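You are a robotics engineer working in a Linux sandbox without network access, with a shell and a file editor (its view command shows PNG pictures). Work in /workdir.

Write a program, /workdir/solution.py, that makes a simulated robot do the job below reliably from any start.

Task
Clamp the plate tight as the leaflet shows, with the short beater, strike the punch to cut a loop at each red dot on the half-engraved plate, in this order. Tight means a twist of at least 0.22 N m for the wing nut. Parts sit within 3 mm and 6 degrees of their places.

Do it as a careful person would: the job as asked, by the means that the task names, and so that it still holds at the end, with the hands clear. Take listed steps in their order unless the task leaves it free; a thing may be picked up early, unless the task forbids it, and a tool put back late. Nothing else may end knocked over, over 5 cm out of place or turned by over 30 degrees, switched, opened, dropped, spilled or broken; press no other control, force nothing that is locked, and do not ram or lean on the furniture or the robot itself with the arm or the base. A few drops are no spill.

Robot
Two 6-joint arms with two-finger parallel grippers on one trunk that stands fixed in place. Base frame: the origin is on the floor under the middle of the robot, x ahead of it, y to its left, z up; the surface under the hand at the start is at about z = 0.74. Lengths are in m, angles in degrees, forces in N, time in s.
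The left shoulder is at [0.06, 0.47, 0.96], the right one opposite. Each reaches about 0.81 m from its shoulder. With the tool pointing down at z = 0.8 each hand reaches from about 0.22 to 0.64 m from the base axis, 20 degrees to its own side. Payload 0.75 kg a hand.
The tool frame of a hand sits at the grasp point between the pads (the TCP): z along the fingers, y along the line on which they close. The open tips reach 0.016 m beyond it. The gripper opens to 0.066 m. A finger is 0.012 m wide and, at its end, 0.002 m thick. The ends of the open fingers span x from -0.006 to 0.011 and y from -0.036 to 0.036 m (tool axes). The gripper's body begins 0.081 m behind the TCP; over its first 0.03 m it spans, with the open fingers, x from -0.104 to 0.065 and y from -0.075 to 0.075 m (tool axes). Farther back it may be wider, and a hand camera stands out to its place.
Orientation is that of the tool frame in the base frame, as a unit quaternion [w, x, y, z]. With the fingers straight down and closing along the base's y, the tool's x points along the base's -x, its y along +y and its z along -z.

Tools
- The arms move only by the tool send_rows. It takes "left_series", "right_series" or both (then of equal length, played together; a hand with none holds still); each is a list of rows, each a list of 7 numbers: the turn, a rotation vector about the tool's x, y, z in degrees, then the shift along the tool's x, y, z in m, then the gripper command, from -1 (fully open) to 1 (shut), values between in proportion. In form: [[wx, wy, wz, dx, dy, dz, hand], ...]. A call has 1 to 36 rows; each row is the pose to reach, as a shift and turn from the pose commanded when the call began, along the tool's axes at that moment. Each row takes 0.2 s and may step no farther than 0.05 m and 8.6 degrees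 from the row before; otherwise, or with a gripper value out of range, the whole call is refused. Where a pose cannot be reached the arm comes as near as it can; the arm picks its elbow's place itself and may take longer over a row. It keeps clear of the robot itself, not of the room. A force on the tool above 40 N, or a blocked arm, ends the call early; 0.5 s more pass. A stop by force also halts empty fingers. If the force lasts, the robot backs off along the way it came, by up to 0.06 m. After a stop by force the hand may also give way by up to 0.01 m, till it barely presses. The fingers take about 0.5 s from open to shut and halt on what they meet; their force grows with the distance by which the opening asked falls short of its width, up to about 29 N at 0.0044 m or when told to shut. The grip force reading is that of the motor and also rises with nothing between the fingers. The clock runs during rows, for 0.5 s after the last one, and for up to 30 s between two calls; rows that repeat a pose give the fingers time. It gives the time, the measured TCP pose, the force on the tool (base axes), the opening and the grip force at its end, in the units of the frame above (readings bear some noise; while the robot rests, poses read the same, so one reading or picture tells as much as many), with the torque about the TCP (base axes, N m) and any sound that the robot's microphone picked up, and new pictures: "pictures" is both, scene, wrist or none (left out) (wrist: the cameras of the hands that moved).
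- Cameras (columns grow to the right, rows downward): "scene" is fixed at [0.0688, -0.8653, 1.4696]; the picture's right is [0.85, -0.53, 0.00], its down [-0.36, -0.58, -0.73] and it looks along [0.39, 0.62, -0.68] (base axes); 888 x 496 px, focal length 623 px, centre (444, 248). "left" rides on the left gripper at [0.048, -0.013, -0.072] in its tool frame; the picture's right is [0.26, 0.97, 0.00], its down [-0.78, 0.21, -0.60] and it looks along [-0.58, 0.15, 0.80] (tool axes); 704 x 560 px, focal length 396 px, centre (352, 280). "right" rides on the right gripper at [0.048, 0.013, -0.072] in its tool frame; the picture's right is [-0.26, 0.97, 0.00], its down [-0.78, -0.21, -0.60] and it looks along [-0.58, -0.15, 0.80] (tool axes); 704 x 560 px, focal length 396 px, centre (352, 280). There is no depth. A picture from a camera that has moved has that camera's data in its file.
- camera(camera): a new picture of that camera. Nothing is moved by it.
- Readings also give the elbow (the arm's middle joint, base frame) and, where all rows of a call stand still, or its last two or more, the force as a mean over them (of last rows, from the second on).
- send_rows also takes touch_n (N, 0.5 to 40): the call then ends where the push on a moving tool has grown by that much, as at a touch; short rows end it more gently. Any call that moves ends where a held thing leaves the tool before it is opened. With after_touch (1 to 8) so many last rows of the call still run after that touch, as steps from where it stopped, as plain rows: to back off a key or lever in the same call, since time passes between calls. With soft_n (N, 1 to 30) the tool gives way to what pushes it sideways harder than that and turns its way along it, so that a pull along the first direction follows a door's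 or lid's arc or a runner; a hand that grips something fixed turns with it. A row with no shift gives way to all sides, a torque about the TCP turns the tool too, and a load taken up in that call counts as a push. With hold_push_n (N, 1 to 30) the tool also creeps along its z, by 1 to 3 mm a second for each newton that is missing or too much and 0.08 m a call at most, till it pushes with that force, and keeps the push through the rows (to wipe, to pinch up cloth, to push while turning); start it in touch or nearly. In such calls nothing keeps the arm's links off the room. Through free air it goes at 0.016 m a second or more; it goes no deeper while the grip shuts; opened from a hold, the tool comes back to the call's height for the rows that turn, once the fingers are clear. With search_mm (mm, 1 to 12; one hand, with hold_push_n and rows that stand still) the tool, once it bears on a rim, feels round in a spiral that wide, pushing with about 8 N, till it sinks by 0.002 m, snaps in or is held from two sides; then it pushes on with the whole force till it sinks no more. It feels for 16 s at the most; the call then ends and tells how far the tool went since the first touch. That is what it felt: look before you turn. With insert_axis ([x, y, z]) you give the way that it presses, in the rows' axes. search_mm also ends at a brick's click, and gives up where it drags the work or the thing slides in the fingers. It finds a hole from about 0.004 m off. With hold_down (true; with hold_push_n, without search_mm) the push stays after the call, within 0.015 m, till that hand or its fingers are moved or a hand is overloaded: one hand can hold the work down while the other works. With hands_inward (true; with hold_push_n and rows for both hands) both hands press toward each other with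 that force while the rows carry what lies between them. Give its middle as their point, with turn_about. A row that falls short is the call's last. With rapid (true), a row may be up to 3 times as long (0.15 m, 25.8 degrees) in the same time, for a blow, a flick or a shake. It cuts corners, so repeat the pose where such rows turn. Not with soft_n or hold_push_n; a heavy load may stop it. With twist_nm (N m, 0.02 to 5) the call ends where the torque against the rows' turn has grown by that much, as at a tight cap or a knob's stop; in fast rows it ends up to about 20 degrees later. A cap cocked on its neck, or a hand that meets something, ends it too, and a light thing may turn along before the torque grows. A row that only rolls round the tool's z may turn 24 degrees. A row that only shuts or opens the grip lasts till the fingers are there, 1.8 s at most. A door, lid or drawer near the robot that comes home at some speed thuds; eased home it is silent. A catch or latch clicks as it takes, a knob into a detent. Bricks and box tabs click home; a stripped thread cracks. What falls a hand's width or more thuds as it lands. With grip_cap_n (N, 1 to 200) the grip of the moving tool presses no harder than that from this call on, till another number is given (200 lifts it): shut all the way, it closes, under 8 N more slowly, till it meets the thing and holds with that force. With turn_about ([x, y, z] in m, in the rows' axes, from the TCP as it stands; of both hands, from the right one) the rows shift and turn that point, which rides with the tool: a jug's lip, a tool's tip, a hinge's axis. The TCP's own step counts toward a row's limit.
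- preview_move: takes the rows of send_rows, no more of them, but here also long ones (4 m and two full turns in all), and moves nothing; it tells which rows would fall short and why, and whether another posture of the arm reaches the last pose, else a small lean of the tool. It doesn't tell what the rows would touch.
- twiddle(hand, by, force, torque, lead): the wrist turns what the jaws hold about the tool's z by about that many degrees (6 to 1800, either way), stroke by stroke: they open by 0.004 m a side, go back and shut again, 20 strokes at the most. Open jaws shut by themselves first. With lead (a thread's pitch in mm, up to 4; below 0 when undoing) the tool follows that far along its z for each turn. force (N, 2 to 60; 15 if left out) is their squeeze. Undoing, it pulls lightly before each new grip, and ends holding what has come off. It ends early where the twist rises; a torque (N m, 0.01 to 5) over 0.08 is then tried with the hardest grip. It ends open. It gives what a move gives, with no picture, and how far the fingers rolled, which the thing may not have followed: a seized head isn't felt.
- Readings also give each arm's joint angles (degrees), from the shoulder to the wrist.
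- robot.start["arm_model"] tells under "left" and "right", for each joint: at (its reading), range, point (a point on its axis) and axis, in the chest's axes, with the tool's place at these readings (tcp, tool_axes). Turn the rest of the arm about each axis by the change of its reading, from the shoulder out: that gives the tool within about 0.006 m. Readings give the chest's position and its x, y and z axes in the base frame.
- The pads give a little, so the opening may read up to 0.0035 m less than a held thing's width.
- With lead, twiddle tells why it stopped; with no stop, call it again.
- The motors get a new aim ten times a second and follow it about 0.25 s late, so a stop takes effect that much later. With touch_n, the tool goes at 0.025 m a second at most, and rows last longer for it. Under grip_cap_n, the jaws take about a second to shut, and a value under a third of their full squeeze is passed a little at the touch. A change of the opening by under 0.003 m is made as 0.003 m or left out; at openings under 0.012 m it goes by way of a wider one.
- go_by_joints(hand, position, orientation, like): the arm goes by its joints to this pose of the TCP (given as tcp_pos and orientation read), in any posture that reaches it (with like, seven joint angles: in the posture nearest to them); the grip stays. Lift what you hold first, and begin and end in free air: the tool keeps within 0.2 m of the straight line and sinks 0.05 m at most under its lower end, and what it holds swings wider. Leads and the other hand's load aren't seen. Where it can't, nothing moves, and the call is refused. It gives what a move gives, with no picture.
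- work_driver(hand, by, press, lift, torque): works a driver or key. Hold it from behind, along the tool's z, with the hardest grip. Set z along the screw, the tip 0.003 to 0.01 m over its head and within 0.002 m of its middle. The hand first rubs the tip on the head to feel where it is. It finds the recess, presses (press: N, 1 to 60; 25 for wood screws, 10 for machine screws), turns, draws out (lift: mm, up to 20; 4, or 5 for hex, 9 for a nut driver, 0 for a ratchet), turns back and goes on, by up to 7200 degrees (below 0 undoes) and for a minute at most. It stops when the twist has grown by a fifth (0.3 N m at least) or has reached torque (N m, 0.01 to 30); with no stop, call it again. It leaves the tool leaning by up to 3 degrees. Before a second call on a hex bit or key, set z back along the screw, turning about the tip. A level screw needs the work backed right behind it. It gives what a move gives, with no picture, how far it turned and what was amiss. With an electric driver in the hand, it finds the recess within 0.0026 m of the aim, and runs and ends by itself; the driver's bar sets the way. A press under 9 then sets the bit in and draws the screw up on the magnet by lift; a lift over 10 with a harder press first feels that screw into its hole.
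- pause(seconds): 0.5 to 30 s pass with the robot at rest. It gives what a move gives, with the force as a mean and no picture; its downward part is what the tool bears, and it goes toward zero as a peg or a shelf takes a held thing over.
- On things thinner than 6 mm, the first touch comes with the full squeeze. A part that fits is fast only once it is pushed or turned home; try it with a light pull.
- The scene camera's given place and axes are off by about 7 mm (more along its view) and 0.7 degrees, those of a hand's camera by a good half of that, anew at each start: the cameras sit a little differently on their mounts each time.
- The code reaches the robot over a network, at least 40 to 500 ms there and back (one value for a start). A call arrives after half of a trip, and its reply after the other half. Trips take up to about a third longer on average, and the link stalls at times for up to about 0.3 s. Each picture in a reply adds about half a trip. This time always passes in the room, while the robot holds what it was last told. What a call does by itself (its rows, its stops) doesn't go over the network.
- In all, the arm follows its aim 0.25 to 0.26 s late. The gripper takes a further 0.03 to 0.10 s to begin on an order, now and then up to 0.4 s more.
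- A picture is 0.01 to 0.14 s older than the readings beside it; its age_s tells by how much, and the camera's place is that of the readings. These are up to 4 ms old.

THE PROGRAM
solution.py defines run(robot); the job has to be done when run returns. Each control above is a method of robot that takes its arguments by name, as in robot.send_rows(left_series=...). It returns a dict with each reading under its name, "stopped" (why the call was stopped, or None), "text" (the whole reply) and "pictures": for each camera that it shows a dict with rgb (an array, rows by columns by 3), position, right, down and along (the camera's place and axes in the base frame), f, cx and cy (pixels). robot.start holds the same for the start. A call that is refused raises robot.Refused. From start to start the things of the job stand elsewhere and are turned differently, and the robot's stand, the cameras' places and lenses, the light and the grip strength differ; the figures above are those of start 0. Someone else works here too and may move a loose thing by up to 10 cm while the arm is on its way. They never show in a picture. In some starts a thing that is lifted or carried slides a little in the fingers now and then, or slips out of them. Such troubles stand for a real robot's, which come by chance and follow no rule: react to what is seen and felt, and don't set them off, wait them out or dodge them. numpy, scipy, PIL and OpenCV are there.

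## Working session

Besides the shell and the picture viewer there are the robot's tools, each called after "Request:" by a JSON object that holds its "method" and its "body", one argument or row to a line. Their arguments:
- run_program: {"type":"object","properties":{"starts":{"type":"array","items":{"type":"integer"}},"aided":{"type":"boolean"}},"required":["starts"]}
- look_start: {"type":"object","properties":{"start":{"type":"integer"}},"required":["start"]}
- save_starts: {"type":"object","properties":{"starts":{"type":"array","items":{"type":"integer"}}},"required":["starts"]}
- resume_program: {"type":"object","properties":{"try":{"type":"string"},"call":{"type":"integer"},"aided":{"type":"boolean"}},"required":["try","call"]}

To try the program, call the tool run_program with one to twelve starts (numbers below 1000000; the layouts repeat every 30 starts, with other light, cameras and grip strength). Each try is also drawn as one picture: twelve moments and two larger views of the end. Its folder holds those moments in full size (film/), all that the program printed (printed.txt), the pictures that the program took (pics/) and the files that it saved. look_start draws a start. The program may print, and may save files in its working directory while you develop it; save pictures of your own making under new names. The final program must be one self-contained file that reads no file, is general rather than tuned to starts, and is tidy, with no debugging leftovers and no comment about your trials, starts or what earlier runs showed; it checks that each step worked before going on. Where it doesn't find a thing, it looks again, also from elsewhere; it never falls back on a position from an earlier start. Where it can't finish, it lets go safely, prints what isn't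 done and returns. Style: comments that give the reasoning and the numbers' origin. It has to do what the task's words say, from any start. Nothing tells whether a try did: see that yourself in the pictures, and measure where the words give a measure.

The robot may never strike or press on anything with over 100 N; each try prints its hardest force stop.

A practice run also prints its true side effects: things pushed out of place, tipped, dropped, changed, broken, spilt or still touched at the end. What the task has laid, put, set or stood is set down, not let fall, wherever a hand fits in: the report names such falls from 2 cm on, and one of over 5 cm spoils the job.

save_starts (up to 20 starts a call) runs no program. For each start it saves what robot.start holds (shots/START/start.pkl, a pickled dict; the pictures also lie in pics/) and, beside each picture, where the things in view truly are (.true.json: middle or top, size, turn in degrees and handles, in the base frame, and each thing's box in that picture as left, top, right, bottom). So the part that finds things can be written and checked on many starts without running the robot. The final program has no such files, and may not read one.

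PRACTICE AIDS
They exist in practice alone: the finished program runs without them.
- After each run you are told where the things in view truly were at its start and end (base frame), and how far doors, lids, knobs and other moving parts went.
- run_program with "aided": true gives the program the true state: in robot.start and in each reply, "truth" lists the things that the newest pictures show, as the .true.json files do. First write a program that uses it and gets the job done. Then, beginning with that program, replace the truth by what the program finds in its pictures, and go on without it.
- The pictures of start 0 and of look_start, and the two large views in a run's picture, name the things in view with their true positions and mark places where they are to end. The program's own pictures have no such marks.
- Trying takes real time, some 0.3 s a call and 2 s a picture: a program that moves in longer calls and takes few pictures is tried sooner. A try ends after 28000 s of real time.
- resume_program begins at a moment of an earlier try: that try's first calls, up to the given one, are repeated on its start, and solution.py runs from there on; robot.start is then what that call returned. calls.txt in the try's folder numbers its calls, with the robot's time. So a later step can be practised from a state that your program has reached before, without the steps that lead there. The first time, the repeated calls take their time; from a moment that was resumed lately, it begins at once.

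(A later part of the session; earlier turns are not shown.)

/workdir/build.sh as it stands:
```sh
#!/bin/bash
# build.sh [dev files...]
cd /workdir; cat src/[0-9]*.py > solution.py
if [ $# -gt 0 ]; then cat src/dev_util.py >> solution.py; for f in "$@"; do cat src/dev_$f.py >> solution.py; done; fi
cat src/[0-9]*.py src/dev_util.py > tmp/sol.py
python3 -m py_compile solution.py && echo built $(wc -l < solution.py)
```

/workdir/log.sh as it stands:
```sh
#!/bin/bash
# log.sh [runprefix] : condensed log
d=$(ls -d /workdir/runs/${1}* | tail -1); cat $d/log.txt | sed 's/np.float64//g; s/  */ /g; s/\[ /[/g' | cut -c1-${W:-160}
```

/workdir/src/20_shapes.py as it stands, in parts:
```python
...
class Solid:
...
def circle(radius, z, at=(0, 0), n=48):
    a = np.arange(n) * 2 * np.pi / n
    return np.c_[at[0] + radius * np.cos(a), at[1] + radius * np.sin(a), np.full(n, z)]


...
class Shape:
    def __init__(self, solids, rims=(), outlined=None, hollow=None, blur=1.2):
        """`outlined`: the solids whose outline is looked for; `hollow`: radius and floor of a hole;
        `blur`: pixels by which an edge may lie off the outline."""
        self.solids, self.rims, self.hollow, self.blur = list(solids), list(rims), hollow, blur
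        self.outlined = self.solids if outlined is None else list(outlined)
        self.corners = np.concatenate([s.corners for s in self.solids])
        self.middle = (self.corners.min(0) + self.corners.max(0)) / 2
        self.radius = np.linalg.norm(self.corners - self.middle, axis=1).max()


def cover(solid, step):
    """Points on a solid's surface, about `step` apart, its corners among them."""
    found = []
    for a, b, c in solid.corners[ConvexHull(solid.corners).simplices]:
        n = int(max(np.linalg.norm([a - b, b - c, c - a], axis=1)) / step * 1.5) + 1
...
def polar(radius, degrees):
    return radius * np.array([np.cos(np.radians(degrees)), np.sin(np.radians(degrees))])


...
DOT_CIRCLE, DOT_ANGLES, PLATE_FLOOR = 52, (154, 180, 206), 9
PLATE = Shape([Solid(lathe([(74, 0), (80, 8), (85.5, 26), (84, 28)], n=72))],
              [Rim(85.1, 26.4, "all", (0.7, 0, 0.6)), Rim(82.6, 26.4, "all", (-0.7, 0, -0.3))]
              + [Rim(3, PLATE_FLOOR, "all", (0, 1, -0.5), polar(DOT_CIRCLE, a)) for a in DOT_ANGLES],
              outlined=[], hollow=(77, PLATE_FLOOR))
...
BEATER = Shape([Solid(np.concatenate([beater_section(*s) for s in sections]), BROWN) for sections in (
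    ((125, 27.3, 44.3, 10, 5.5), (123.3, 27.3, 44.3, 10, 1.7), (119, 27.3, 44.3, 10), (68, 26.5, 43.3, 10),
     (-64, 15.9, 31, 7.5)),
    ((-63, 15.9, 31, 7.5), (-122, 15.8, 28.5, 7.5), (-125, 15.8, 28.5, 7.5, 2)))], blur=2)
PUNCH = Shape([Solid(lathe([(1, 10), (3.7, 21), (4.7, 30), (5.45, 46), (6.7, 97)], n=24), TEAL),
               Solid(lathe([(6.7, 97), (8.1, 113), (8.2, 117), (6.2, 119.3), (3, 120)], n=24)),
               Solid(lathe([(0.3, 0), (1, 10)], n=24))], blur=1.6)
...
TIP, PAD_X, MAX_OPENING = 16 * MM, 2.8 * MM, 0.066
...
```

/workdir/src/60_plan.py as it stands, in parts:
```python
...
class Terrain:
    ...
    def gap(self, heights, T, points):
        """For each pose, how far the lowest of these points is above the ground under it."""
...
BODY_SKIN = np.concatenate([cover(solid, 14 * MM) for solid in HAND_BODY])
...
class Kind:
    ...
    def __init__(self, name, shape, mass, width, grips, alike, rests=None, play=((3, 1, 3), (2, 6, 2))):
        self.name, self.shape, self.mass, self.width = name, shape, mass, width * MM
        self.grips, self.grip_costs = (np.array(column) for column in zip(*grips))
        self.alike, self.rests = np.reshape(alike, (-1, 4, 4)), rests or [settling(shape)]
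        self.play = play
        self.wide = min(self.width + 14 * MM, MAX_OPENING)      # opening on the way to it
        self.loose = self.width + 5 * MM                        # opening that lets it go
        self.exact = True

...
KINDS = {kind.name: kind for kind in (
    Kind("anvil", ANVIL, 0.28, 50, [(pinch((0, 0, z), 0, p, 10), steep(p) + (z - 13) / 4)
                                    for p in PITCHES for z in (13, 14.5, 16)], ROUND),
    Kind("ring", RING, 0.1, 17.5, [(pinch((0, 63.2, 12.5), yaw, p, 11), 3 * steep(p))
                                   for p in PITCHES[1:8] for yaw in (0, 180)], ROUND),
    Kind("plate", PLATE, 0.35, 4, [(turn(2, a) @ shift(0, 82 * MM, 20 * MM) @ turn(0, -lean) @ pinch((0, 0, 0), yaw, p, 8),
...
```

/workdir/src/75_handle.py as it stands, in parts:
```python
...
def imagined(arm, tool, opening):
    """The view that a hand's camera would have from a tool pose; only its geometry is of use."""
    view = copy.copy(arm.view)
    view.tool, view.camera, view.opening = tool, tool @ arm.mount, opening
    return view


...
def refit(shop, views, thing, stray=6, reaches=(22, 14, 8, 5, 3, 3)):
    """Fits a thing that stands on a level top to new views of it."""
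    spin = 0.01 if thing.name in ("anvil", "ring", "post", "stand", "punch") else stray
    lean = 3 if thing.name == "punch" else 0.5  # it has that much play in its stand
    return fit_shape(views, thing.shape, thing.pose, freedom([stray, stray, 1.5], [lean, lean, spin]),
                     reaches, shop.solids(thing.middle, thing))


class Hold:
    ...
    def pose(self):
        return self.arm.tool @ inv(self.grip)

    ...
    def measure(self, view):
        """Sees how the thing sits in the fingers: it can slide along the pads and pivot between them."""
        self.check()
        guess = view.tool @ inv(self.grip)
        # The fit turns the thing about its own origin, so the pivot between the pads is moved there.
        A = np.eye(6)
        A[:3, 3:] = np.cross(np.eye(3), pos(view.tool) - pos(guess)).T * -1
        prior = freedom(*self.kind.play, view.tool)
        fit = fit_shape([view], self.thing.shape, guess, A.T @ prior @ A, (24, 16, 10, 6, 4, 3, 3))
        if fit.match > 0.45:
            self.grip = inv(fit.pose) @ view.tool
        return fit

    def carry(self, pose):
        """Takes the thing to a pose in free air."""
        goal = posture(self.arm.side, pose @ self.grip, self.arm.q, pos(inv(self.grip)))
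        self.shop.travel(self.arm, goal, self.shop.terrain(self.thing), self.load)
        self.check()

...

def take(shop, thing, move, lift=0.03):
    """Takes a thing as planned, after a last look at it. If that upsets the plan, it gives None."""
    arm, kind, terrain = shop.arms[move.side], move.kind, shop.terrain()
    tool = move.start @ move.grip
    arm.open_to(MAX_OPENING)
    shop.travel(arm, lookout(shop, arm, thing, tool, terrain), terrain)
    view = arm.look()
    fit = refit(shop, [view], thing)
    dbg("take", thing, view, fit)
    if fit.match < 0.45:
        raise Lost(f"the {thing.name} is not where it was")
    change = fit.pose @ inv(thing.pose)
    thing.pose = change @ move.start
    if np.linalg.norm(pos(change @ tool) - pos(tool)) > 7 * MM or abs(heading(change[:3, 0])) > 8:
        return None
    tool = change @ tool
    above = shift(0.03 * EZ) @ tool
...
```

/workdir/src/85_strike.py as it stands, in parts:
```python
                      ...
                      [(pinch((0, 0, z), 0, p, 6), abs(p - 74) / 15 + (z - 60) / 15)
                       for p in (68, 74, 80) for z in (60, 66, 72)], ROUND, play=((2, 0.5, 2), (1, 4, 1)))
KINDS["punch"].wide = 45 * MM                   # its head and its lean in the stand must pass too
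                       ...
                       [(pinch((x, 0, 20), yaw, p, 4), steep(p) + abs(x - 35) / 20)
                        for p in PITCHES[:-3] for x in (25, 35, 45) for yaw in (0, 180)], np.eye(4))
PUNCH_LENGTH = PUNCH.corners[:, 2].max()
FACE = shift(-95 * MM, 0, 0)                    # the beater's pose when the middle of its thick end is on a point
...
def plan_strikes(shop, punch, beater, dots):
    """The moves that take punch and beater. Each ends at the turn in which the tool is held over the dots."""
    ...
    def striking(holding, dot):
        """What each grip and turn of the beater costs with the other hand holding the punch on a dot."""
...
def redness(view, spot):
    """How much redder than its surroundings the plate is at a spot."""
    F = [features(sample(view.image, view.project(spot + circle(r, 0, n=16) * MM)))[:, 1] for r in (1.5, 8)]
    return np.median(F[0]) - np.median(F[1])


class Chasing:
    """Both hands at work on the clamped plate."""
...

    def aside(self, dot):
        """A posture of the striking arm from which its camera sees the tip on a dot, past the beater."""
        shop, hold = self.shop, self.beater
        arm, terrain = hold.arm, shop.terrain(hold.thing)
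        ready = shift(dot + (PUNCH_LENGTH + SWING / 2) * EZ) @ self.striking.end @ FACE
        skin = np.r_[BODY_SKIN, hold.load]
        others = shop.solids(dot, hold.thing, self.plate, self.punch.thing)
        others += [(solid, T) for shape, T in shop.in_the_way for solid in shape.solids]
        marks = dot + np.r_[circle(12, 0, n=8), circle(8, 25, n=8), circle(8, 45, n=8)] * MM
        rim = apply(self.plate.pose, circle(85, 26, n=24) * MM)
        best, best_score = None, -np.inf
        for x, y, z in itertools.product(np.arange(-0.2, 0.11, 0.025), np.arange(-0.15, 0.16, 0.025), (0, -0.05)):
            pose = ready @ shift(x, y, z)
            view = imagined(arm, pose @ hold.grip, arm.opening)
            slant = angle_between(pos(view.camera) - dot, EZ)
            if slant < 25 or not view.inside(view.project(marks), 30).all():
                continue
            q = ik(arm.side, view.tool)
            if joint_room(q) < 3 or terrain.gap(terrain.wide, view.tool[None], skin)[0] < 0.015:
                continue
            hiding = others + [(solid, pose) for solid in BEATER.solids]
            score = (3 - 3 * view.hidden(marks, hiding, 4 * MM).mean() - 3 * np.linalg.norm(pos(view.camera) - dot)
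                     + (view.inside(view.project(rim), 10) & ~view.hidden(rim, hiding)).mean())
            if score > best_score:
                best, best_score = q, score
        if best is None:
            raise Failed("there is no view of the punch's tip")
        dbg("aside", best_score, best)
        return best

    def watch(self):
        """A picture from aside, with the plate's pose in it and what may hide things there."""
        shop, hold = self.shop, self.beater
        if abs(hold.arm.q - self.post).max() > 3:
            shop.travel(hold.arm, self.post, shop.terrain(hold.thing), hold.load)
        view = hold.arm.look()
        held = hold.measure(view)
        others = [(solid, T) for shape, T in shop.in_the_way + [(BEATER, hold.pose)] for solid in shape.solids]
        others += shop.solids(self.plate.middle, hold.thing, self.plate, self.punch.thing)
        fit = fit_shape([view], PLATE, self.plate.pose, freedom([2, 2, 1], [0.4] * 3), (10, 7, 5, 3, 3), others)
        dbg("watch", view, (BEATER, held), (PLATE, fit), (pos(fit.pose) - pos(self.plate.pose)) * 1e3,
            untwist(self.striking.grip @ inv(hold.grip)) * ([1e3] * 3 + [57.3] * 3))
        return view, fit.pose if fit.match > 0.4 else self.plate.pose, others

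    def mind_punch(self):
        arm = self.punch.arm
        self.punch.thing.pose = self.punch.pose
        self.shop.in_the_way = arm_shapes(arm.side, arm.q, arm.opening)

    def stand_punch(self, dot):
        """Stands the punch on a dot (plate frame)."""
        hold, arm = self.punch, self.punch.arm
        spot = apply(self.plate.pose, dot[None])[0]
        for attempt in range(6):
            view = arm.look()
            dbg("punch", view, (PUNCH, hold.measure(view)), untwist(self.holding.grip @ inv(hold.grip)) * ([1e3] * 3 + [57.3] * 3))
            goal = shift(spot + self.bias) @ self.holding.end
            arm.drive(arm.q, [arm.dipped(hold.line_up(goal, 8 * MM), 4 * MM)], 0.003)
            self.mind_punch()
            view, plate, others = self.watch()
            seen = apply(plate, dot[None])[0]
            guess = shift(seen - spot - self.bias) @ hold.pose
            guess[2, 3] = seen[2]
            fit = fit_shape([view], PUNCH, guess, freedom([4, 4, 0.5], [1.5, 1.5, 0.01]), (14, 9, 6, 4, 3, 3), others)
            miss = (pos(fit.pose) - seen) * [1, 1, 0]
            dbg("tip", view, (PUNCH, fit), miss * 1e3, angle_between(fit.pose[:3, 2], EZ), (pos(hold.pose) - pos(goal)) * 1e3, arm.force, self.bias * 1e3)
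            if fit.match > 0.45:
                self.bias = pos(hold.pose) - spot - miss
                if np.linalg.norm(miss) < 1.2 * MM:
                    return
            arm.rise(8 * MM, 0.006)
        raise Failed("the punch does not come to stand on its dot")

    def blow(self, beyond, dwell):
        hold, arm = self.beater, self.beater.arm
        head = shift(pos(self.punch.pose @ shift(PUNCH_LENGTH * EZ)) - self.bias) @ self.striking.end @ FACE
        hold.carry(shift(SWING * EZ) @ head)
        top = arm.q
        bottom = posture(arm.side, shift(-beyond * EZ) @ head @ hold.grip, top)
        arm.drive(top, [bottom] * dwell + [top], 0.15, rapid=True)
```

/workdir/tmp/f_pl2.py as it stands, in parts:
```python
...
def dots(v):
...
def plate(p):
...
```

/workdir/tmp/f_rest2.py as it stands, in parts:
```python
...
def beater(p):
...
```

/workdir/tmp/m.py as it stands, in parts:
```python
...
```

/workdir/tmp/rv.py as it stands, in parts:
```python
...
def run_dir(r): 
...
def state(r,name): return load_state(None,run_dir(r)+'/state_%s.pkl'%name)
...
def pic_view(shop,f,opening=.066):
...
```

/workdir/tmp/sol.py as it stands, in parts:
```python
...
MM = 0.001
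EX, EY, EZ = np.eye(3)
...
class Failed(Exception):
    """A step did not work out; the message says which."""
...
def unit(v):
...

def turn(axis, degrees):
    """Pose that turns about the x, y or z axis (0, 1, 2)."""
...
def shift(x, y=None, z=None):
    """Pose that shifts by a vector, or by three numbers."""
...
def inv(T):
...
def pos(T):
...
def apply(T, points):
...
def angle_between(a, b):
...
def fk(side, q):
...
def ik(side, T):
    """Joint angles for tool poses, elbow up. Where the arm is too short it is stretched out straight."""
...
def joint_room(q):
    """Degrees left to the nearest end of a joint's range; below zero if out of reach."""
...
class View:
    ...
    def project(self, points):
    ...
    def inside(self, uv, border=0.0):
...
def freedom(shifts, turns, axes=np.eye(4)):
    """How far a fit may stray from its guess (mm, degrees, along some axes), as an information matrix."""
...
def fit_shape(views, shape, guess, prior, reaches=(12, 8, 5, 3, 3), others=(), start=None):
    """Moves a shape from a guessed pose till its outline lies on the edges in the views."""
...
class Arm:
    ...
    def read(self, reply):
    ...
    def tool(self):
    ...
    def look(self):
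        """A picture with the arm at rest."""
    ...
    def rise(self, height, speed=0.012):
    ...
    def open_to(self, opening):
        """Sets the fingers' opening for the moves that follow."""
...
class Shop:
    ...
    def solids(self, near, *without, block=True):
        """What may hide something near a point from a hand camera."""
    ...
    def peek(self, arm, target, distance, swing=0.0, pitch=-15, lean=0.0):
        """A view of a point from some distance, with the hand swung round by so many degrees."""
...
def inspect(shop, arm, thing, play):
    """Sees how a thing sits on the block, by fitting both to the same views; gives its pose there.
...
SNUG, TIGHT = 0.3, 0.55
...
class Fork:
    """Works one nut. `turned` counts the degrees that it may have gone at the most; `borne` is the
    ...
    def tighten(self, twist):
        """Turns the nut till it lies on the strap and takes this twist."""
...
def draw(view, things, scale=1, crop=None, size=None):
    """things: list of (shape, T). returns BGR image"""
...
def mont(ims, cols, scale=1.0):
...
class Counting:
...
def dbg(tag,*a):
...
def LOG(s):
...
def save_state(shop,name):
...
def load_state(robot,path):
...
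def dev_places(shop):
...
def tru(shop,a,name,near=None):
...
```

```bash
cd /workdir; python3 - <<'E'
s=open('src/20_shapes.py').read()
s=s.replace('''        self.radius = np.linalg.norm(self.corners - self.middle, axis=1).max()

''','''        self.radius = np.linalg.norm(self.corners - self.middle, axis=1).max()

    def plain(self, blur):
        """The shape for views in which its colour is lost in shade or glare: any edge will do."""
        return Shape([Solid(solid.corners / MM) for solid in self.solids], blur=blur)

''',1)
open('src/20_shapes.py','w').write(s)
s=open('src/60_plan.py').read()
s=s.replace('''        self.play = play
''','''        self.play, self.held_shape = play, shape
''')
open('src/60_plan.py','w').write(s)
s=open('src/75_handle.py').read()
old=s[s.index("        fit = fit_shape([view], self.thing.shape, guess, A.T"):s.index("    def carry(")]
new='''        fits = []
        for pivot, slide in [(0, 0)] + [(a, 0) for a in (-4, 4, -8, 8, -12, 12, -17, 17, -22, 22)] + [(0, 5), (0, 10)]:
            start = view.tool @ shift(slide * MM * EZ) @ turn(1, pivot) @ inv(self.grip)
            fits.append(fit_shape([view], self.kind.held_shape, start, A.T @ prior @ A, (24, 16, 10, 6, 4, 3, 3)))
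            if fits[-1].match > 0.65:
                break
        # Only a clearly better fit is believed over the one that stays near the last grip.
        fit = max(fits, key=lambda fit: fit.match + 0.15 * (fit is fits[0]))
        if fit.match > 0.45:
            self.grip = inv(fit.pose) @ view.tool
        return fit

'''
s=s.replace(old,new)
s=s.replace('''def take(shop, thing, move, lift=0.03):
    """Takes a thing as planned, after a last look at it. If that upsets the plan, it gives None."""''','''def take(shop, thing, move, lift=0.03, views=()):
    """Takes a thing as planned, after a last look at it. If that upsets the plan, it gives None."""''')
s=s.replace('''    fit = refit(shop, [view], thing)
    dbg("take"''','''    fit = refit(shop, [view, *views], thing)
    dbg("take"''')
open('src/75_handle.py','w').write(s)

s=open('src/85_strike.py').read()
s=s.replace('''ROUND, play=((2, 0.5, 2), (1, 4, 1)))''','''ROUND, play=((2, 0.5, 0.5), (1, 3, 1)))''')
s=s.replace('''for yaw in (0, 180)], np.eye(4))
''','''for yaw in (0, 180)], np.eye(4),
                       play=((2, 2, 2), (1, 6, 1)))
KINDS["beater"].held_shape = BEATER.plain(2.5)
PUNCH_IN_GLARE = PUNCH.plain(1.2)
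''')
a=s.index("    def aside("); b=s.index("    def watch(")
s=s[:a]+'''    def aside(self, dot):
        """A posture of the striking arm from which its camera sees the tip on a dot, past the beater."""
        shop, hold, n = self.shop, self.beater, 6000
        arm, terrain = hold.arm, shop.terrain(hold.thing)
        # Random turns of the hand, each with the dot at a random place in the upper part of the picture.
        yaw, lean, pitch, u, v, distance = shop.rng.uniform((-90, -35, -35, -0.75, -0.55, 0.13),
                                                            (90, 35, 35, 0.75, 0.1, 0.26), (n, 6)).T
        axes = turn(2, yaw) @ self.striking.end @ self.striking.grip @ turn(0, lean) @ turn(1, pitch)
        sight = arm.mount @ shift(distance[:, None] * unit(np.c_[u, v, np.ones(n)]))
        tools = shift(dot - pos(axes @ sight)) @ axes
        marks = dot + np.r_[circle(12, 0, n=8), circle(7, 20, n=6), circle(7, 40, n=6), circle(7, 60, n=6)] * MM
        view, seen = imagined(arm, np.eye(4), arm.opening), apply(inv(tools), marks).reshape(-1, 3)
        clear = view.inside(view.project(seen), 20) & ~view.hidden(seen, [(s, inv(hold.grip)) for s in BEATER.solids], 3 * MM)
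        clear, eyes = clear.reshape(n, -1), pos(tools @ arm.mount)
        # Seen from straight above, the plate mirrors the ceiling lights.
        scores = (3 * clear.mean(1) - 5 * distance - abs(angle_between(eyes - dot, EZ) - 48) / 20
                  - np.where(joint_room(ik(arm.side, tools)) < 3, np.inf, 0) - (yaw / 150) ** 2)
        others = shop.solids(dot, hold.thing, self.plate, self.punch.thing)
        others += [(solid, T) for shape, T in shop.in_the_way for solid in shape.solids]
        best, best_score = None, -np.inf
        for k in np.argsort(-scores):
            if scores[k] <= best_score:
                break
            if terrain.gap(terrain.wide, tools[k:k + 1], np.r_[BODY_SKIN, hold.load])[0] > 0.015:
                hidden = imagined(arm, tools[k], arm.opening).hidden(marks, others, 3 * MM)
                score = scores[k] - 3 * (hidden & clear[k]).mean() - 2 * (hidden | ~clear[k])[:8].mean()
                if score > best_score:
                    best, best_score = ik(arm.side, tools[k]), score
        if best is None:
            raise Failed("there is no view of the punch's tip")
        dbg("aside", best_score, best)
        return best

'''+s[b:]
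s=s.replace("fit = fit_shape([view], PUNCH, guess, freedom([4, 4, 0.5]","fit = fit_shape([view], PUNCH_IN_GLARE, guess, freedom([4, 4, 0.5]")
s=s.replace("freedom([4, 4, 0.5], [1.5, 1.5, 0.01])","freedom([4, 4, 0.2], [1, 1, 0.01])")
open('src/85_strike.py','w').write(s)
E
./build.sh h; cd tmp; cat > z6.py <<'E'
from rv import *
import time
shop=state(38,'onpunch'); D=run_dir(38)+'/pics/'; g=lambda n:[t for t in shop.things if t.name==n][0]
L,R=shop.arms.values(); plate=g('plate'); local=np.array([[*polar(DOT_CIRCLE,a),PLATE_FLOOR] for a in DOT_ANGLES])*MM; dots=apply(plate.pose,local)
s0=state(38,'tight'); g0=lambda n:[t for t in s0.things if t.name==n][0]
c=Chasing(shop,plate); c.holding,c.striking=plan_strikes(s0,g0('punch'),g0('beater'),dots); c.punch,c.beater=L.hold,R.hold; c.mind_punch()
ims=[]
for k in range(3):
    t=time.time(); q=c.aside(dots[k]); print(time.time()-t,q)
    v=imagined(R,fk('right',q),.05); print(v.project(dots[k][None]),angle_between(pos(v.camera)-dots[k],EZ),np.linalg.norm(pos(v.camera)-dots[k]),pos(v.camera)-dots[k],angle_between(v.tool[:3,2],-EZ))
for n,o in (('941_right',.05),('925_right',.066),('928_right',.066)):
  for sh in (PUNCH,PUNCH_IN_GLARE):
    v=pic_view(shop,D+n,o)
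    others=[(s,T) for sh_,T in shop.in_the_way for s in sh_.solids]+shop.solids(plate.middle,plate,g('punch'),g('beater'))+([(s,v.tool@inv(R.hold.grip)) for s in BEATER.solids] if o<.06 else [])
    fp=fit_shape([v],PLATE,plate.pose,freedom([2,2,1],[.4]*3),(10,7,5,3,3),others); seen=apply(fp.pose,local)[0]
    guess=c.punch.pose.copy(); guess[2,3]=seen[2]
    f=fit_shape([v],sh,guess,freedom([4,4,.2],[1,1,.01]),(14,9,6,4,3,3),others); print(n,f.match,f.count,(pos(f.pose)-seen)*1e3)
    ims.append(draw(v,[(PUNCH,f.pose),(PLATE,fp.pose)],crop=(seen+.015*EZ,.035),size=500))
cv2.imwrite('a.png',mont(ims[::2]+ims[1::2],3))
E
python3 z6.py; tail -3 log.txt
```

```text
built 2363
1.0795469284057617 [ 34.17  43.67  58.89  23.52  69.8  -32.26]
[[535.89  81.68]] 48.268195504069375 0.22790849145190314 [ 0.05 -0.16  0.15] 23.791639728793523
0.9219865798950195 [  35.7    32.29   76.5    27.98   84.83 -116.27]
[[ 90.18 129.79]] 47.77222612083475 0.23860179171158746 [ 0.03 -0.17  0.16] 30.490809696998088
1.192195177078247 [ 28.59  46.63  48.76  25.78  82.   -54.15]
[[514.41  79.69]] 47.41248001729724 0.25654116211069367 [ 0.1  -0.16  0.17] 25.727761170915116
941_right 0.3684210526315789 19 [ 3.31  0.7  -0.  ]
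941_right 0.8125 16 [ 3.45  0.2  -0.  ]
925_right 0.8478260869565217 92 [ 2.8   0.74 -0.02]
925_right 0.925 80 [ 2.63  0.47 -0.01]
928_right 0.7171717171717171 99 [ 3.25  0.37 -0.02]
928_right 0.6823529411764706 85 [ 3.37  0.54 -0.02]
[842 1709s] aside -1.292 [ 34.17  43.67  58.89  23.52  69.8  -32.26]
[842 1709s] aside -1.307 [  35.7    32.29   76.5    27.98   84.83 -116.27]
[842 1709s] aside -1.082 [ 28.59  46.63  48.76  25.78  82.   -54.15]
```

View /workdir/tmp/a.png

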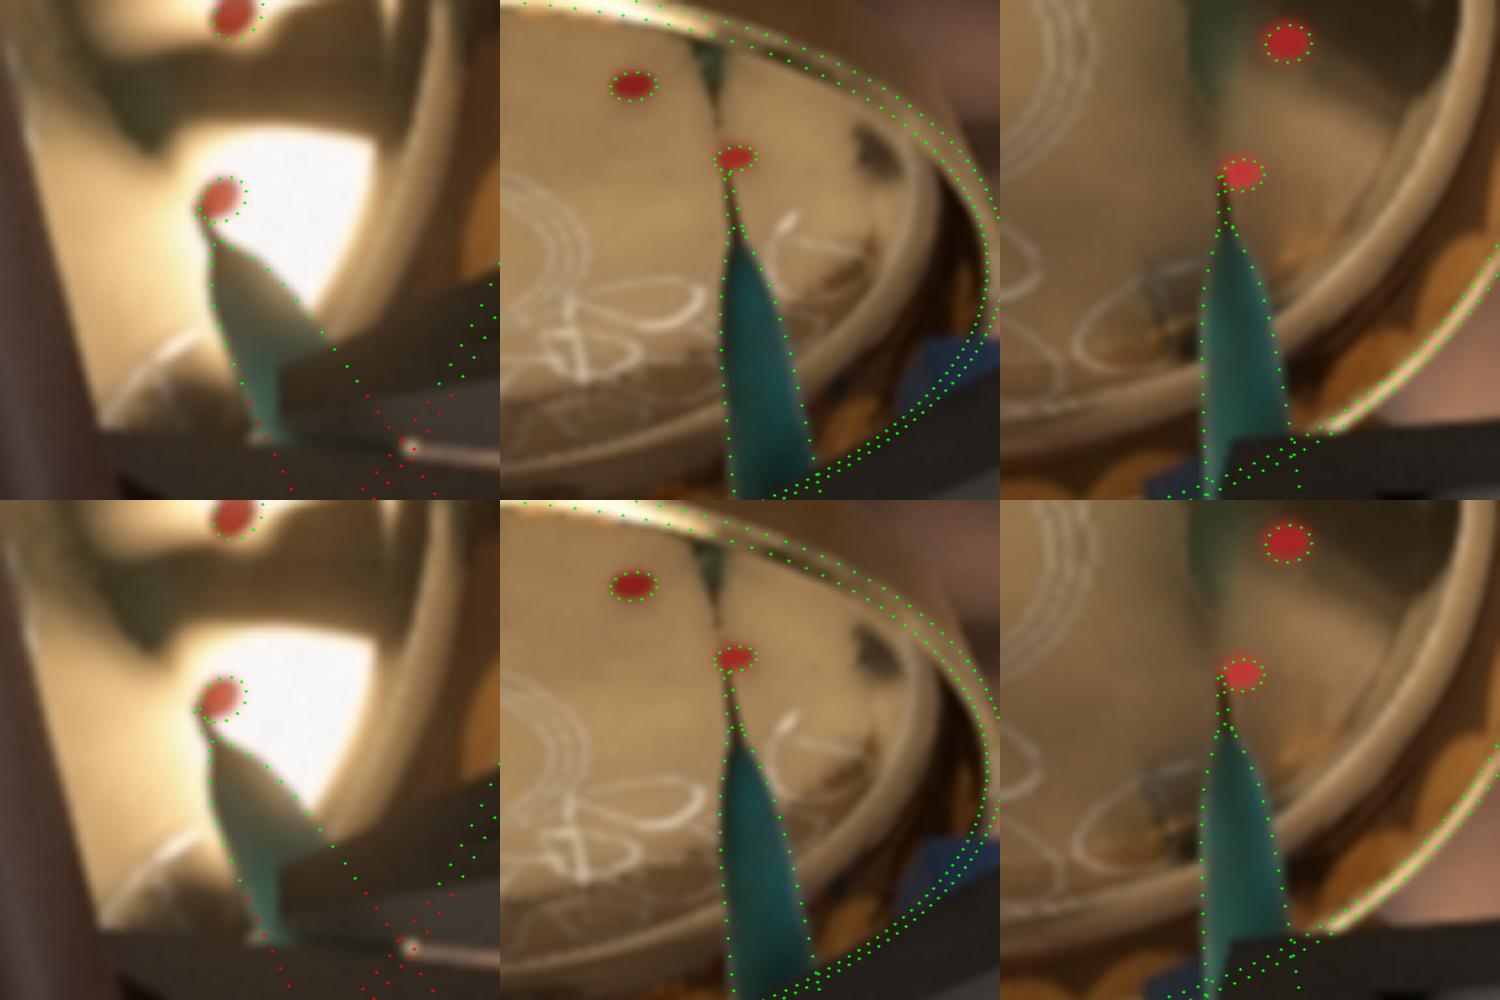

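```bash
cd /workdir; python3 - <<'E'
s=open('src/85_strike.py').read()
s=s.replace("np.r_[circle(12, 0, n=8), circle(7, 20, n=6)","np.r_[circle(12, 3, n=8), circle(7, 20, n=6)")
open('src/85_strike.py','w').write(s)
E
cat > src/dev_h.py <<'E'
def run(robot):
    robot=Counting(robot); shop=load_state(robot,'/workdir/runs/035_start1/state_snug.pkl')
    places=dev_places(shop); g=lambda n:[t for t in shop.things if t.name==n][0]
    forks=[Fork(shop,p.thing) for p in places[9:]]
    for f in forks: f.turned=2185; f.borne=.3
    for f in forks[::-1]: f.tighten(TIGHT)
    plate,punch,beater=g('plate'),g('punch'),g('beater'); L,R=shop.arms.values()
    local=np.array([[*polar(DOT_CIRCLE,a),PLATE_FLOOR] for a in DOT_ANGLES])*MM
    L.open_to(MAX_OPENING); shop.peek(L,apply(plate.pose,local)[1],.2); dbg('plate',pos(inspect(shop,L,plate,2))*1e3,tru(shop,L,'plate'),[round(float(redness(L.view,d)),2) for d in apply(plate.pose,local)])
    c=Chasing(shop,plate); dots=apply(plate.pose,local); c.holding,c.striking=plan_strikes(shop,punch,beater,dots)
    save_state(shop,'tight')
    views=shop.peek(L,punch.middle+.03*EZ,.15,-60,10)
    c.punch=take(shop,punch,c.holding,.05,views)
    c.punch.carry(shift(dots[0]+.03*EZ)@c.holding.end); L.busy=True; c.mind_punch()
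    c.beater=take(shop,beater,c.striking); R.busy=True
    k=0; c.post=c.aside(dots[0]); c.watch()
    for beyond,dwell in ((3,2),(12,1),(22,1),(32,1),(40,1),(40,1),(40,1)):
      try:
        c.stand_punch(local[k])
        try: c.blow(beyond*MM,dwell)
        except Stopped as e: dbg('STOP',e)
        dbg('blow',k,beyond,dwell,R.opening,L.opening,(pos(c.punch.pose)-dots[k]-c.bias)*1e3); LOG(' | '.join(l for l in R.reply['text'].split('\n') if not l.startswith(('left','right','chest'))))
        L.rise(.025); c.mind_punch(); v,P,o=c.watch(); red=[round(float(redness(v,d)),2) for d in apply(P,local)]; dbg('red',red,tru(shop,R,'beater'),tru(shop,R,'punch'))
        if red[k]<.2:
            k+=1
            if k==3: break
            c.punch.carry(shift(dots[k]+.02*EZ)@c.holding.end); c.mind_punch(); c.post=c.aside(dots[k])
      except Failed as e: dbg('FAIL',e); break
    save_state(shop,'struck')
E
sed -i 's/        hold, arm = self.punch, self.punch.arm\n        spot/XX/' src/85_strike.py
python3 - <<'E'
s=open('/workdir/src/85_strike.py').read()
s=s.replace('''            view = arm.look()
            dbg("punch"''','''            self.shop.in_the_way = []
            view = arm.look()
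            dbg("punch"''')
open('/workdir/src/85_strike.py','w').write(s)
s=open('/workdir/src/dev_h.py').read()
s=s.replace("            c.punch.carry(shift(dots[k]+.02","            shop.in_the_way=[]; c.punch.carry(shift(dots[k]+.02")
open('/workdir/src/dev_h.py','w').write(s)
E
./build.sh h
```

```text
built 2351
```

Request:
{"method": "resume_program", "body": {
  "try": "runs/035_start1",
  "call": 786,
  "aided": true
}}

```text
start 1: the program ran to its end; ended at 1960 s after 173 calls; force stops 1, the hardest at 40 N; side effects: chase punch is still touched; picture: runs/039_start1/film.png
truly, at the start (base frame, m): round anvil middle [0.417, 0.453, 0.749], turned -31.0 degrees; leather ring middle [0.619, 0.245, 0.749], turned -95.0 degrees; half-engraved plate middle [0.355, 0.283, 0.754], turned -86.0 degrees; heel post middle [0.444, -0.333, 0.76], turned -159.0 degrees; clamp strap middle [0.611, -0.185, 0.746], turned 166.0 degrees; heel post middle [0.489, -0.391, 0.76], turned -163.0 degrees; clamp strap middle [0.596, -0.394, 0.746], turned 93.0 degrees; heel post middle [0.45, -0.209, 0.76], turned 127.0 degrees; clamp strap middle [0.377, -0.21, 0.746], turned 131.0 degrees; wing nut middle [0.305, -0.162, 0.747], turned 159.0 degrees; wing nut middle [0.539, -0.281, 0.747], turned -21.0 degrees; wing nut middle [0.303, -0.249, 0.747], turned -102.0 degrees; short beater middle [0.439, -0.469, 0.762], turned 7.0 degrees
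truly, at the end (base frame, m): half-engraved plate middle [0.454, -0.01, 0.796], turned -92.0 degrees; heel post middle [0.59, -0.01, 0.79], turned -93.0 degrees; clamp strap middle [0.401, -0.104, 0.816], turned -121.0 degrees; heel post middle [0.388, 0.107, 0.79], turned -93.0 degrees; clamp strap middle [0.4, 0.084, 0.816], turned 121.0 degrees; heel post middle [0.387, -0.127, 0.79], turned 23.0 degrees; clamp strap middle [0.563, -0.01, 0.816], turned 1.0 degrees; wing nut middle [0.563, -0.01, 0.835], turned 120.0 degrees; wing nut middle [0.401, 0.083, 0.835], turned 51.0 degrees; short beater middle [0.392, -0.081, 0.927], turned 96.0 degrees; teal punch middle [0.406, 0.011, 0.883], turned -146.0 degrees; leaflet middle [0.81, -0.075, 0.873], turned -88.0 degrees
```

```bash
cd /workdir; W=260 ./log.sh 039 | tail -n +19
```

```text
[838 1705s] line_up 0 0.299
[839 1707s] high [1.44 1.67 9.69]
[842 1716s] see nut m0.80/87 [108.43 1.35 52.8 ] 128.5 #93
[844 1722s] line_up 0 0.5435
[849 1729s] stroke 2202 -85 -24 [2.16 3.97 6.79] [-0.04 0.06 0.42 0.58]
[853 1737s] see nut m0.87/85 [108.2 1.14 52.96] 120 #94
[857 1750s] inspect plate m0.88/301 m0.97/176 [0.17 0.1 0.24 0.24 0.23 0.3 ] #95
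[857 1750s] plate [-0.91 -0.3 13.39] [-4.4 -4.2 25.7] y-92.0 t0 [1.04, 1.08, 1.07]
[857 1750s] STATE tight at call 857
[861 1764s] take punch m0.81/209 [-1.1 1.4 -1.9] #96
[865 1774s] line_up 2 0.2224
[866 1776s] at [0.18 -0.55 -0.55] [1.89 -1.37 3. ]
[867 1778s] width 0.0103
[871 1791s] take beater m0.98/177 [-1.4 -0.9 1.5] #97
[880 1807s] line_up 7 2.245
[881 1809s] at [1.15 -1.76 -1.17] [1.33 2.31 3.63]
[882 1810s] width 0.0502
[883 1812s] aside 1.345 [35.29 33.39 75.35 22.58 66.4 6.24]
[885 1819s] watch m0.80/54 m0.88/89 [0.75 -0.3 0.66] [-2.77 -1.31 -1.13 -1.27 1.9 2.03] #98
[886 1820s] punch m0.85/117 [-1.42 0.46 -1.12 0.49 0.32 0.38] #99
[888 1824s] line_up 1 0.4667
[890 1828s] watch m0.84/55 m0.81/62 [1.17 -0.36 -0.08] [-2.22 -1.33 -1.25 -1.23 1.88 1.99] #100
[890 1828s] tip m0.69/51 [-0.65 3.13 0. ] 0.4938 [-0.05 0.92 -1.32] [-0.5 -1.1 4. ] [0. 0. 0.] #101
[892 1831s] punch m0.85/117 [-1.35 0.46 -1.05 0.49 0.34 0.35] #102
[895 1836s] line_up 2 0.7897
[897 1839s] watch m0.81/54 m0.85/55 [0.97 -0.2 -0.14] [-2.12 -1.25 -1.26 -1.23 1.79 1.94] #103
[897 1839s] tip m0.62/50 [-0.31 -1.56 0. ] 1.149 [-0.23 -2.17 0.05] [-3.5 8.8 6.7] [0.6 -2.21 -1.32] #104
[899 1842s] punch m0.84/117 [-1.42 0.6 -1.26 0.63 0.33 0.22] #105
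[902 1846s] line_up 2 0.3987
[904 1849s] watch m0.80/55 m0.85/60 [0.85 -0.31 -0.01] [-2.04 -1.24 -1.36 -1.22 1.62 1.95] #106
[904 1849s] tip m0.61/46 [-0.67 2.05 0. ] 0.5575 [-0.27 1.63 -0.21] [0. -0.5 5.4] [0.69 -2.82 -1.27] #107
[906 1852s] punch m0.84/116 [-1.6 0.5 -1.28 0.6 0.09 0.22] #108
[908 1855s] line_up 1 0.6499
[910 1858s] watch m0.76/55 m0.88/57 [0.95 -0.35 -0.18] [-2.17 -1.24 -1.5 -1.23 1.4 1.98] #109
[910 1858s] tip m0.52/48 [0.14 -0.7 0. ] 0.6582 [-0.34 -0.47 0.03] [-2.2 4.1 3. ] [1.08 -3.24 -1.48] #110
[912 1864s] blow 0 3 2 0.0502 0.0099 [0.14 -0.7 0. ]
[912 1864s] time_s: 1864.0
[915 1871s] watch m0.85/67 m0.92/76 [0.64 -0.29 0.54] [0.59 -0.68 -5.52 -1.54 -4.16 0.82] #111
[915 1871s] red [0.93, 1.0, 1.18] [-56.1 -123.9 121.7] y21.0 t21 [-50.3 18. 104.7] y-142.0 t2
[916 1872s] punch m0.85/116 [-1.52 0.36 -1.26 0.49 0.07 0.28] #112
[918 1876s] line_up 1 0.4124
[920 1880s] watch m0.88/68 m0.89/47 [0.7 -0.17 -0.11] [0.81 -0.78 -5.75 -1.63 -4.33 0.76] #113
[920 1880s] tip m0.58/52 [0.03 -0.88 0. ] 0.77 [0.26 -0.99 -0.03] [-2.8 5.6 3.9] [0.6 -3.01 -1.45] #114
[922 1887s] blow 0 12 1 0.0498 0.0099 [0.03 -0.88 0. ]
[922 1887s] time_s: 1886.8
[925 1894s] watch m0.39/59 m0.99/68 [0.64 -0.51 0.4 ] [0.81 -0.78 -5.75 -1.63 -4.33 0.76] #115
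[925 1894s] red [0.9, 1.04, 1.14] [-55. -104. 106.7] y5.0 t42 [-50.3 18. 104.7] y-143.0 t2
[926 1896s] punch m0.89/114 [-1.44 0.23 -1.44 0.37 0.06 0.33] #116
[930 1902s] line_up 3 0.2871
[932 1906s] watch m0.47/59 m1.00/39 [0.51 -0.44 0.04] [-1.64 -0.88 -3.05 -1.68 -8.09 1.07] #117
[932 1906s] tip m0.58/62 [-0.03 -1.58 -0. ] 0.5148 [-0.01 0.73 -0.19] [-0.9 0.9 4.9] [0.83 -3.12 -1.49] #118
[934 1909s] punch m0.89/114 [-1.39 0.24 -1.41 0.33 0.01 0.31] #119
[936 1912s] line_up 1 0.2178
[938 1915s] watch m0.47/58 m0.81/42 [0.87 -0.09 -0.07] [-2.1 -0.92 -2.87 -1.64 -8.29 1.11] #120
[938 1915s] tip m0.58/64 [-1.12 -0.27 0. ] 0.2943 [-1.1 -0.08 0.03] [0.1 -0.9 3.6] [0.85 -0.8 -1.67] #121
[940 1922s] blow 0 22 1 0.0498 0.0099 [-1.12 -0.27 0. ]
[940 1922s] time_s: 1921.8
[943 1929s] watch m0.59/76 m0.97/71 [0.59 -0.36 0.45] [13.17 -1.64 -17.98 -1.71 -27.73 0.58] #122
[943 1929s] red [0.9, 1.04, 1.12] [-56. -103.9 105.7] y6.0 t40 [-52.3 21. 104.7] y-144.0 t1
[944 1930s] punch m0.89/114 [-1.33 0.08 -1.51 0.22 -0.03 0.37] #123
[946 1934s] line_up 1 0.659
[948 1938s] watch m0.84/76 m0.92/52 [0.93 -0.08 0.05] [24.65 -0.44 -23.52 -1.72 -38.11 -0.85] #124
[948 1938s] tip m0.46/61 [1.13 -1.72 0. ] 0.5813 [0.81 -1.35 -0.16] [-3.8 7.6 5.9] [0.88 -0.61 -1.65] #125
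[950 1941s] punch m0.91/114 [-1.31 0.13 -1.59 0.24 -0.07 0.31] #126
[953 1945s] line_up 2 0.5901
[955 1948s] watch m0.84/76 m0.96/52 [0.69 -0.15 0.01] [24.8 -0.36 -23.73 -1.69 -38.18 -1.12] #127
[955 1948s] tip m0.46/59 [-0.4 -0.64 0. ] 0.7946 [0.01 -0.75 -0.17] [0.1 -1.2 3.6] [0.55 -0.23 -1.8 ] #128
[957 1955s] STOP stopped in row 5 (right hand): the force on the tool passed its limit at 40 N (the readings are from after the stop); the commanded pose is now the measured one
[957 1955s] blow 0 32 1 0.0498 0.0099 [-0.4 -0.64 0. ]
[957 1955s] time_s: 1954.8 | stops so far: 1, the hardest at 40 N | stopped in row 5 (right hand): the force on the tool passed its limit at 40 N (the readings are from after the stop); the commanded pose is now the measured one
[959 1960s] FAIL stopped in row 7 (right hand): the arm was blocked; the commanded pose is now the measured one
[959 1960s] STATE struck at call 959
```

```bash
cd /workdir; python3 tmp/m.py 39 3 0.8 110 111 115 122 124 128; ls runs/039_start1/film | tail -3
```

```text
09_1953s.png
10_1960s.png
11_1960s.png
```

View /workdir/tmp/a.png

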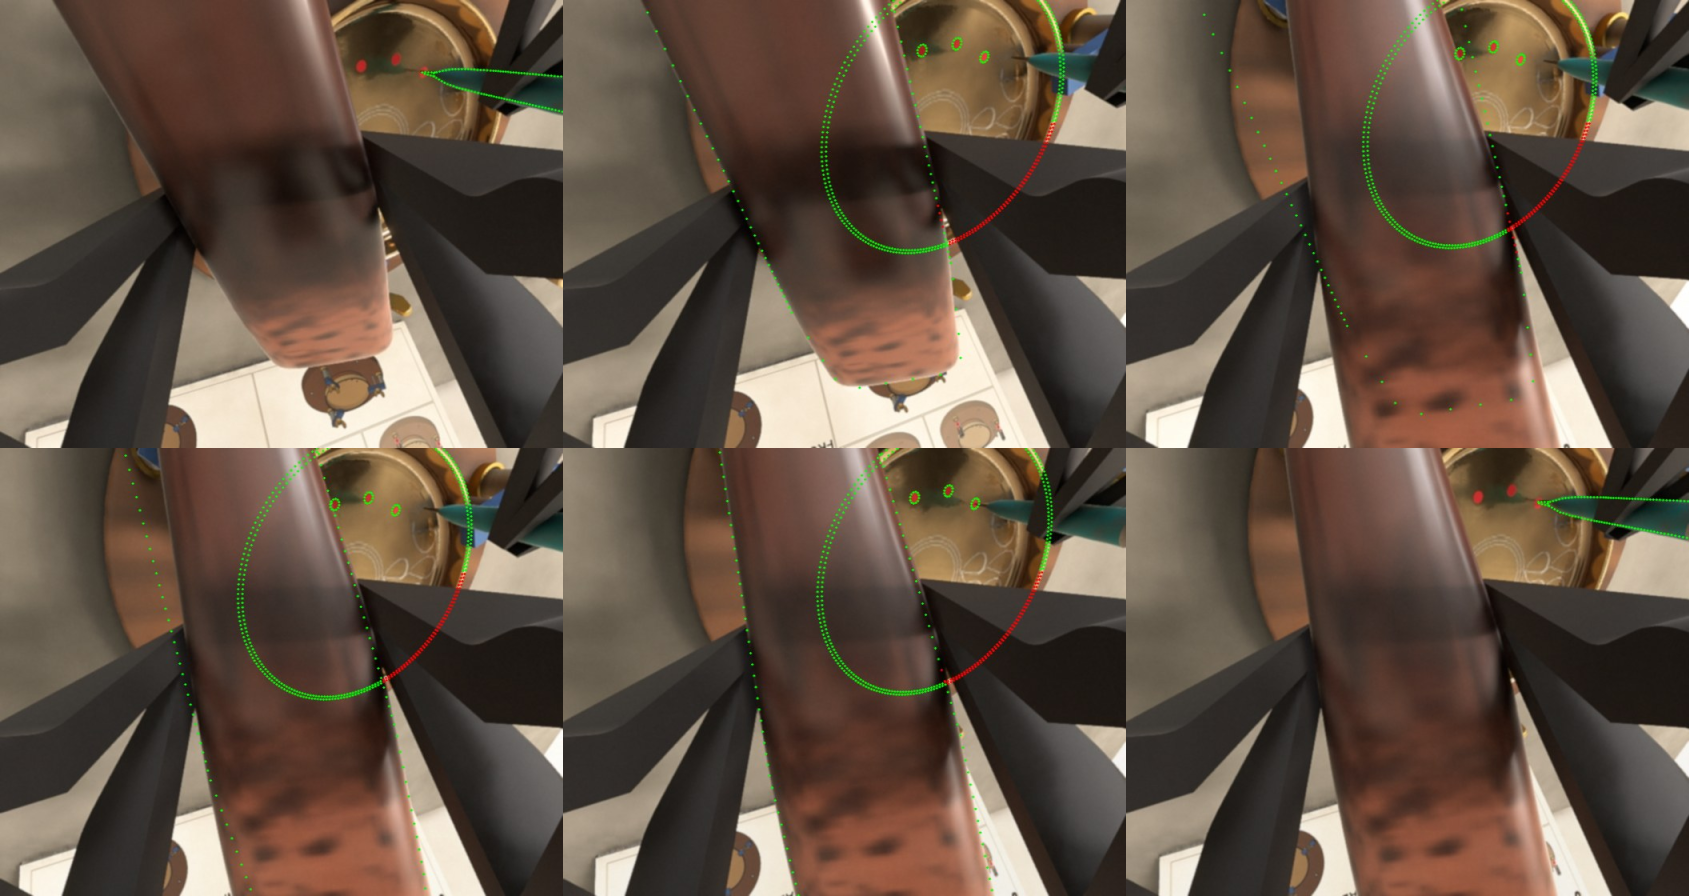

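```bash
cd /workdir/tmp; ls ../runs/039_start1/pics | grep right.png | tail -16 | tr '\n' ' '; python3 - <<'E'
import cv2,glob,numpy as np
fs=sorted(glob.glob('../runs/039_start1/pics/*right.png'),key=lambda f:int(f.split('/')[-1].split('_')[0]))
ims=[]
for f in [fs[-13],fs[-8],fs[-6],fs[-3]]:
    x,y=500,80
    im=cv2.imread(f); ims.append(cv2.resize(im[y-65:y+65,x-65:x+65],None,fx=3.5,fy=3.5,interpolation=cv2.INTER_CUBIC))
im=cv2.imread('../runs/039_start1/film/11_1960s.png'); print(im.shape)
a=np.hstack(ims); b=cv2.resize(im,None,fx=1.3,fy=1.3); M=np.zeros((a.shape[0]+b.shape[0],max(a.shape[1],b.shape[1]),3),np.uint8); M[:a.shape[0],:a.shape[1]]=a; M[a.shape[0]:,:b.shape[1]]=b
cv2.imwrite('a.png',M)
E
```

```text
853_right.png 867_right.png 887_right.png 896_right.png 902_right.png 908_right.png 919_right.png 938_right.png 952_right.png 957_right.png 964_right.png 971_right.png 978_right.png 983_right.png 988_right.png 993_right.png (400, 640, 3)
```

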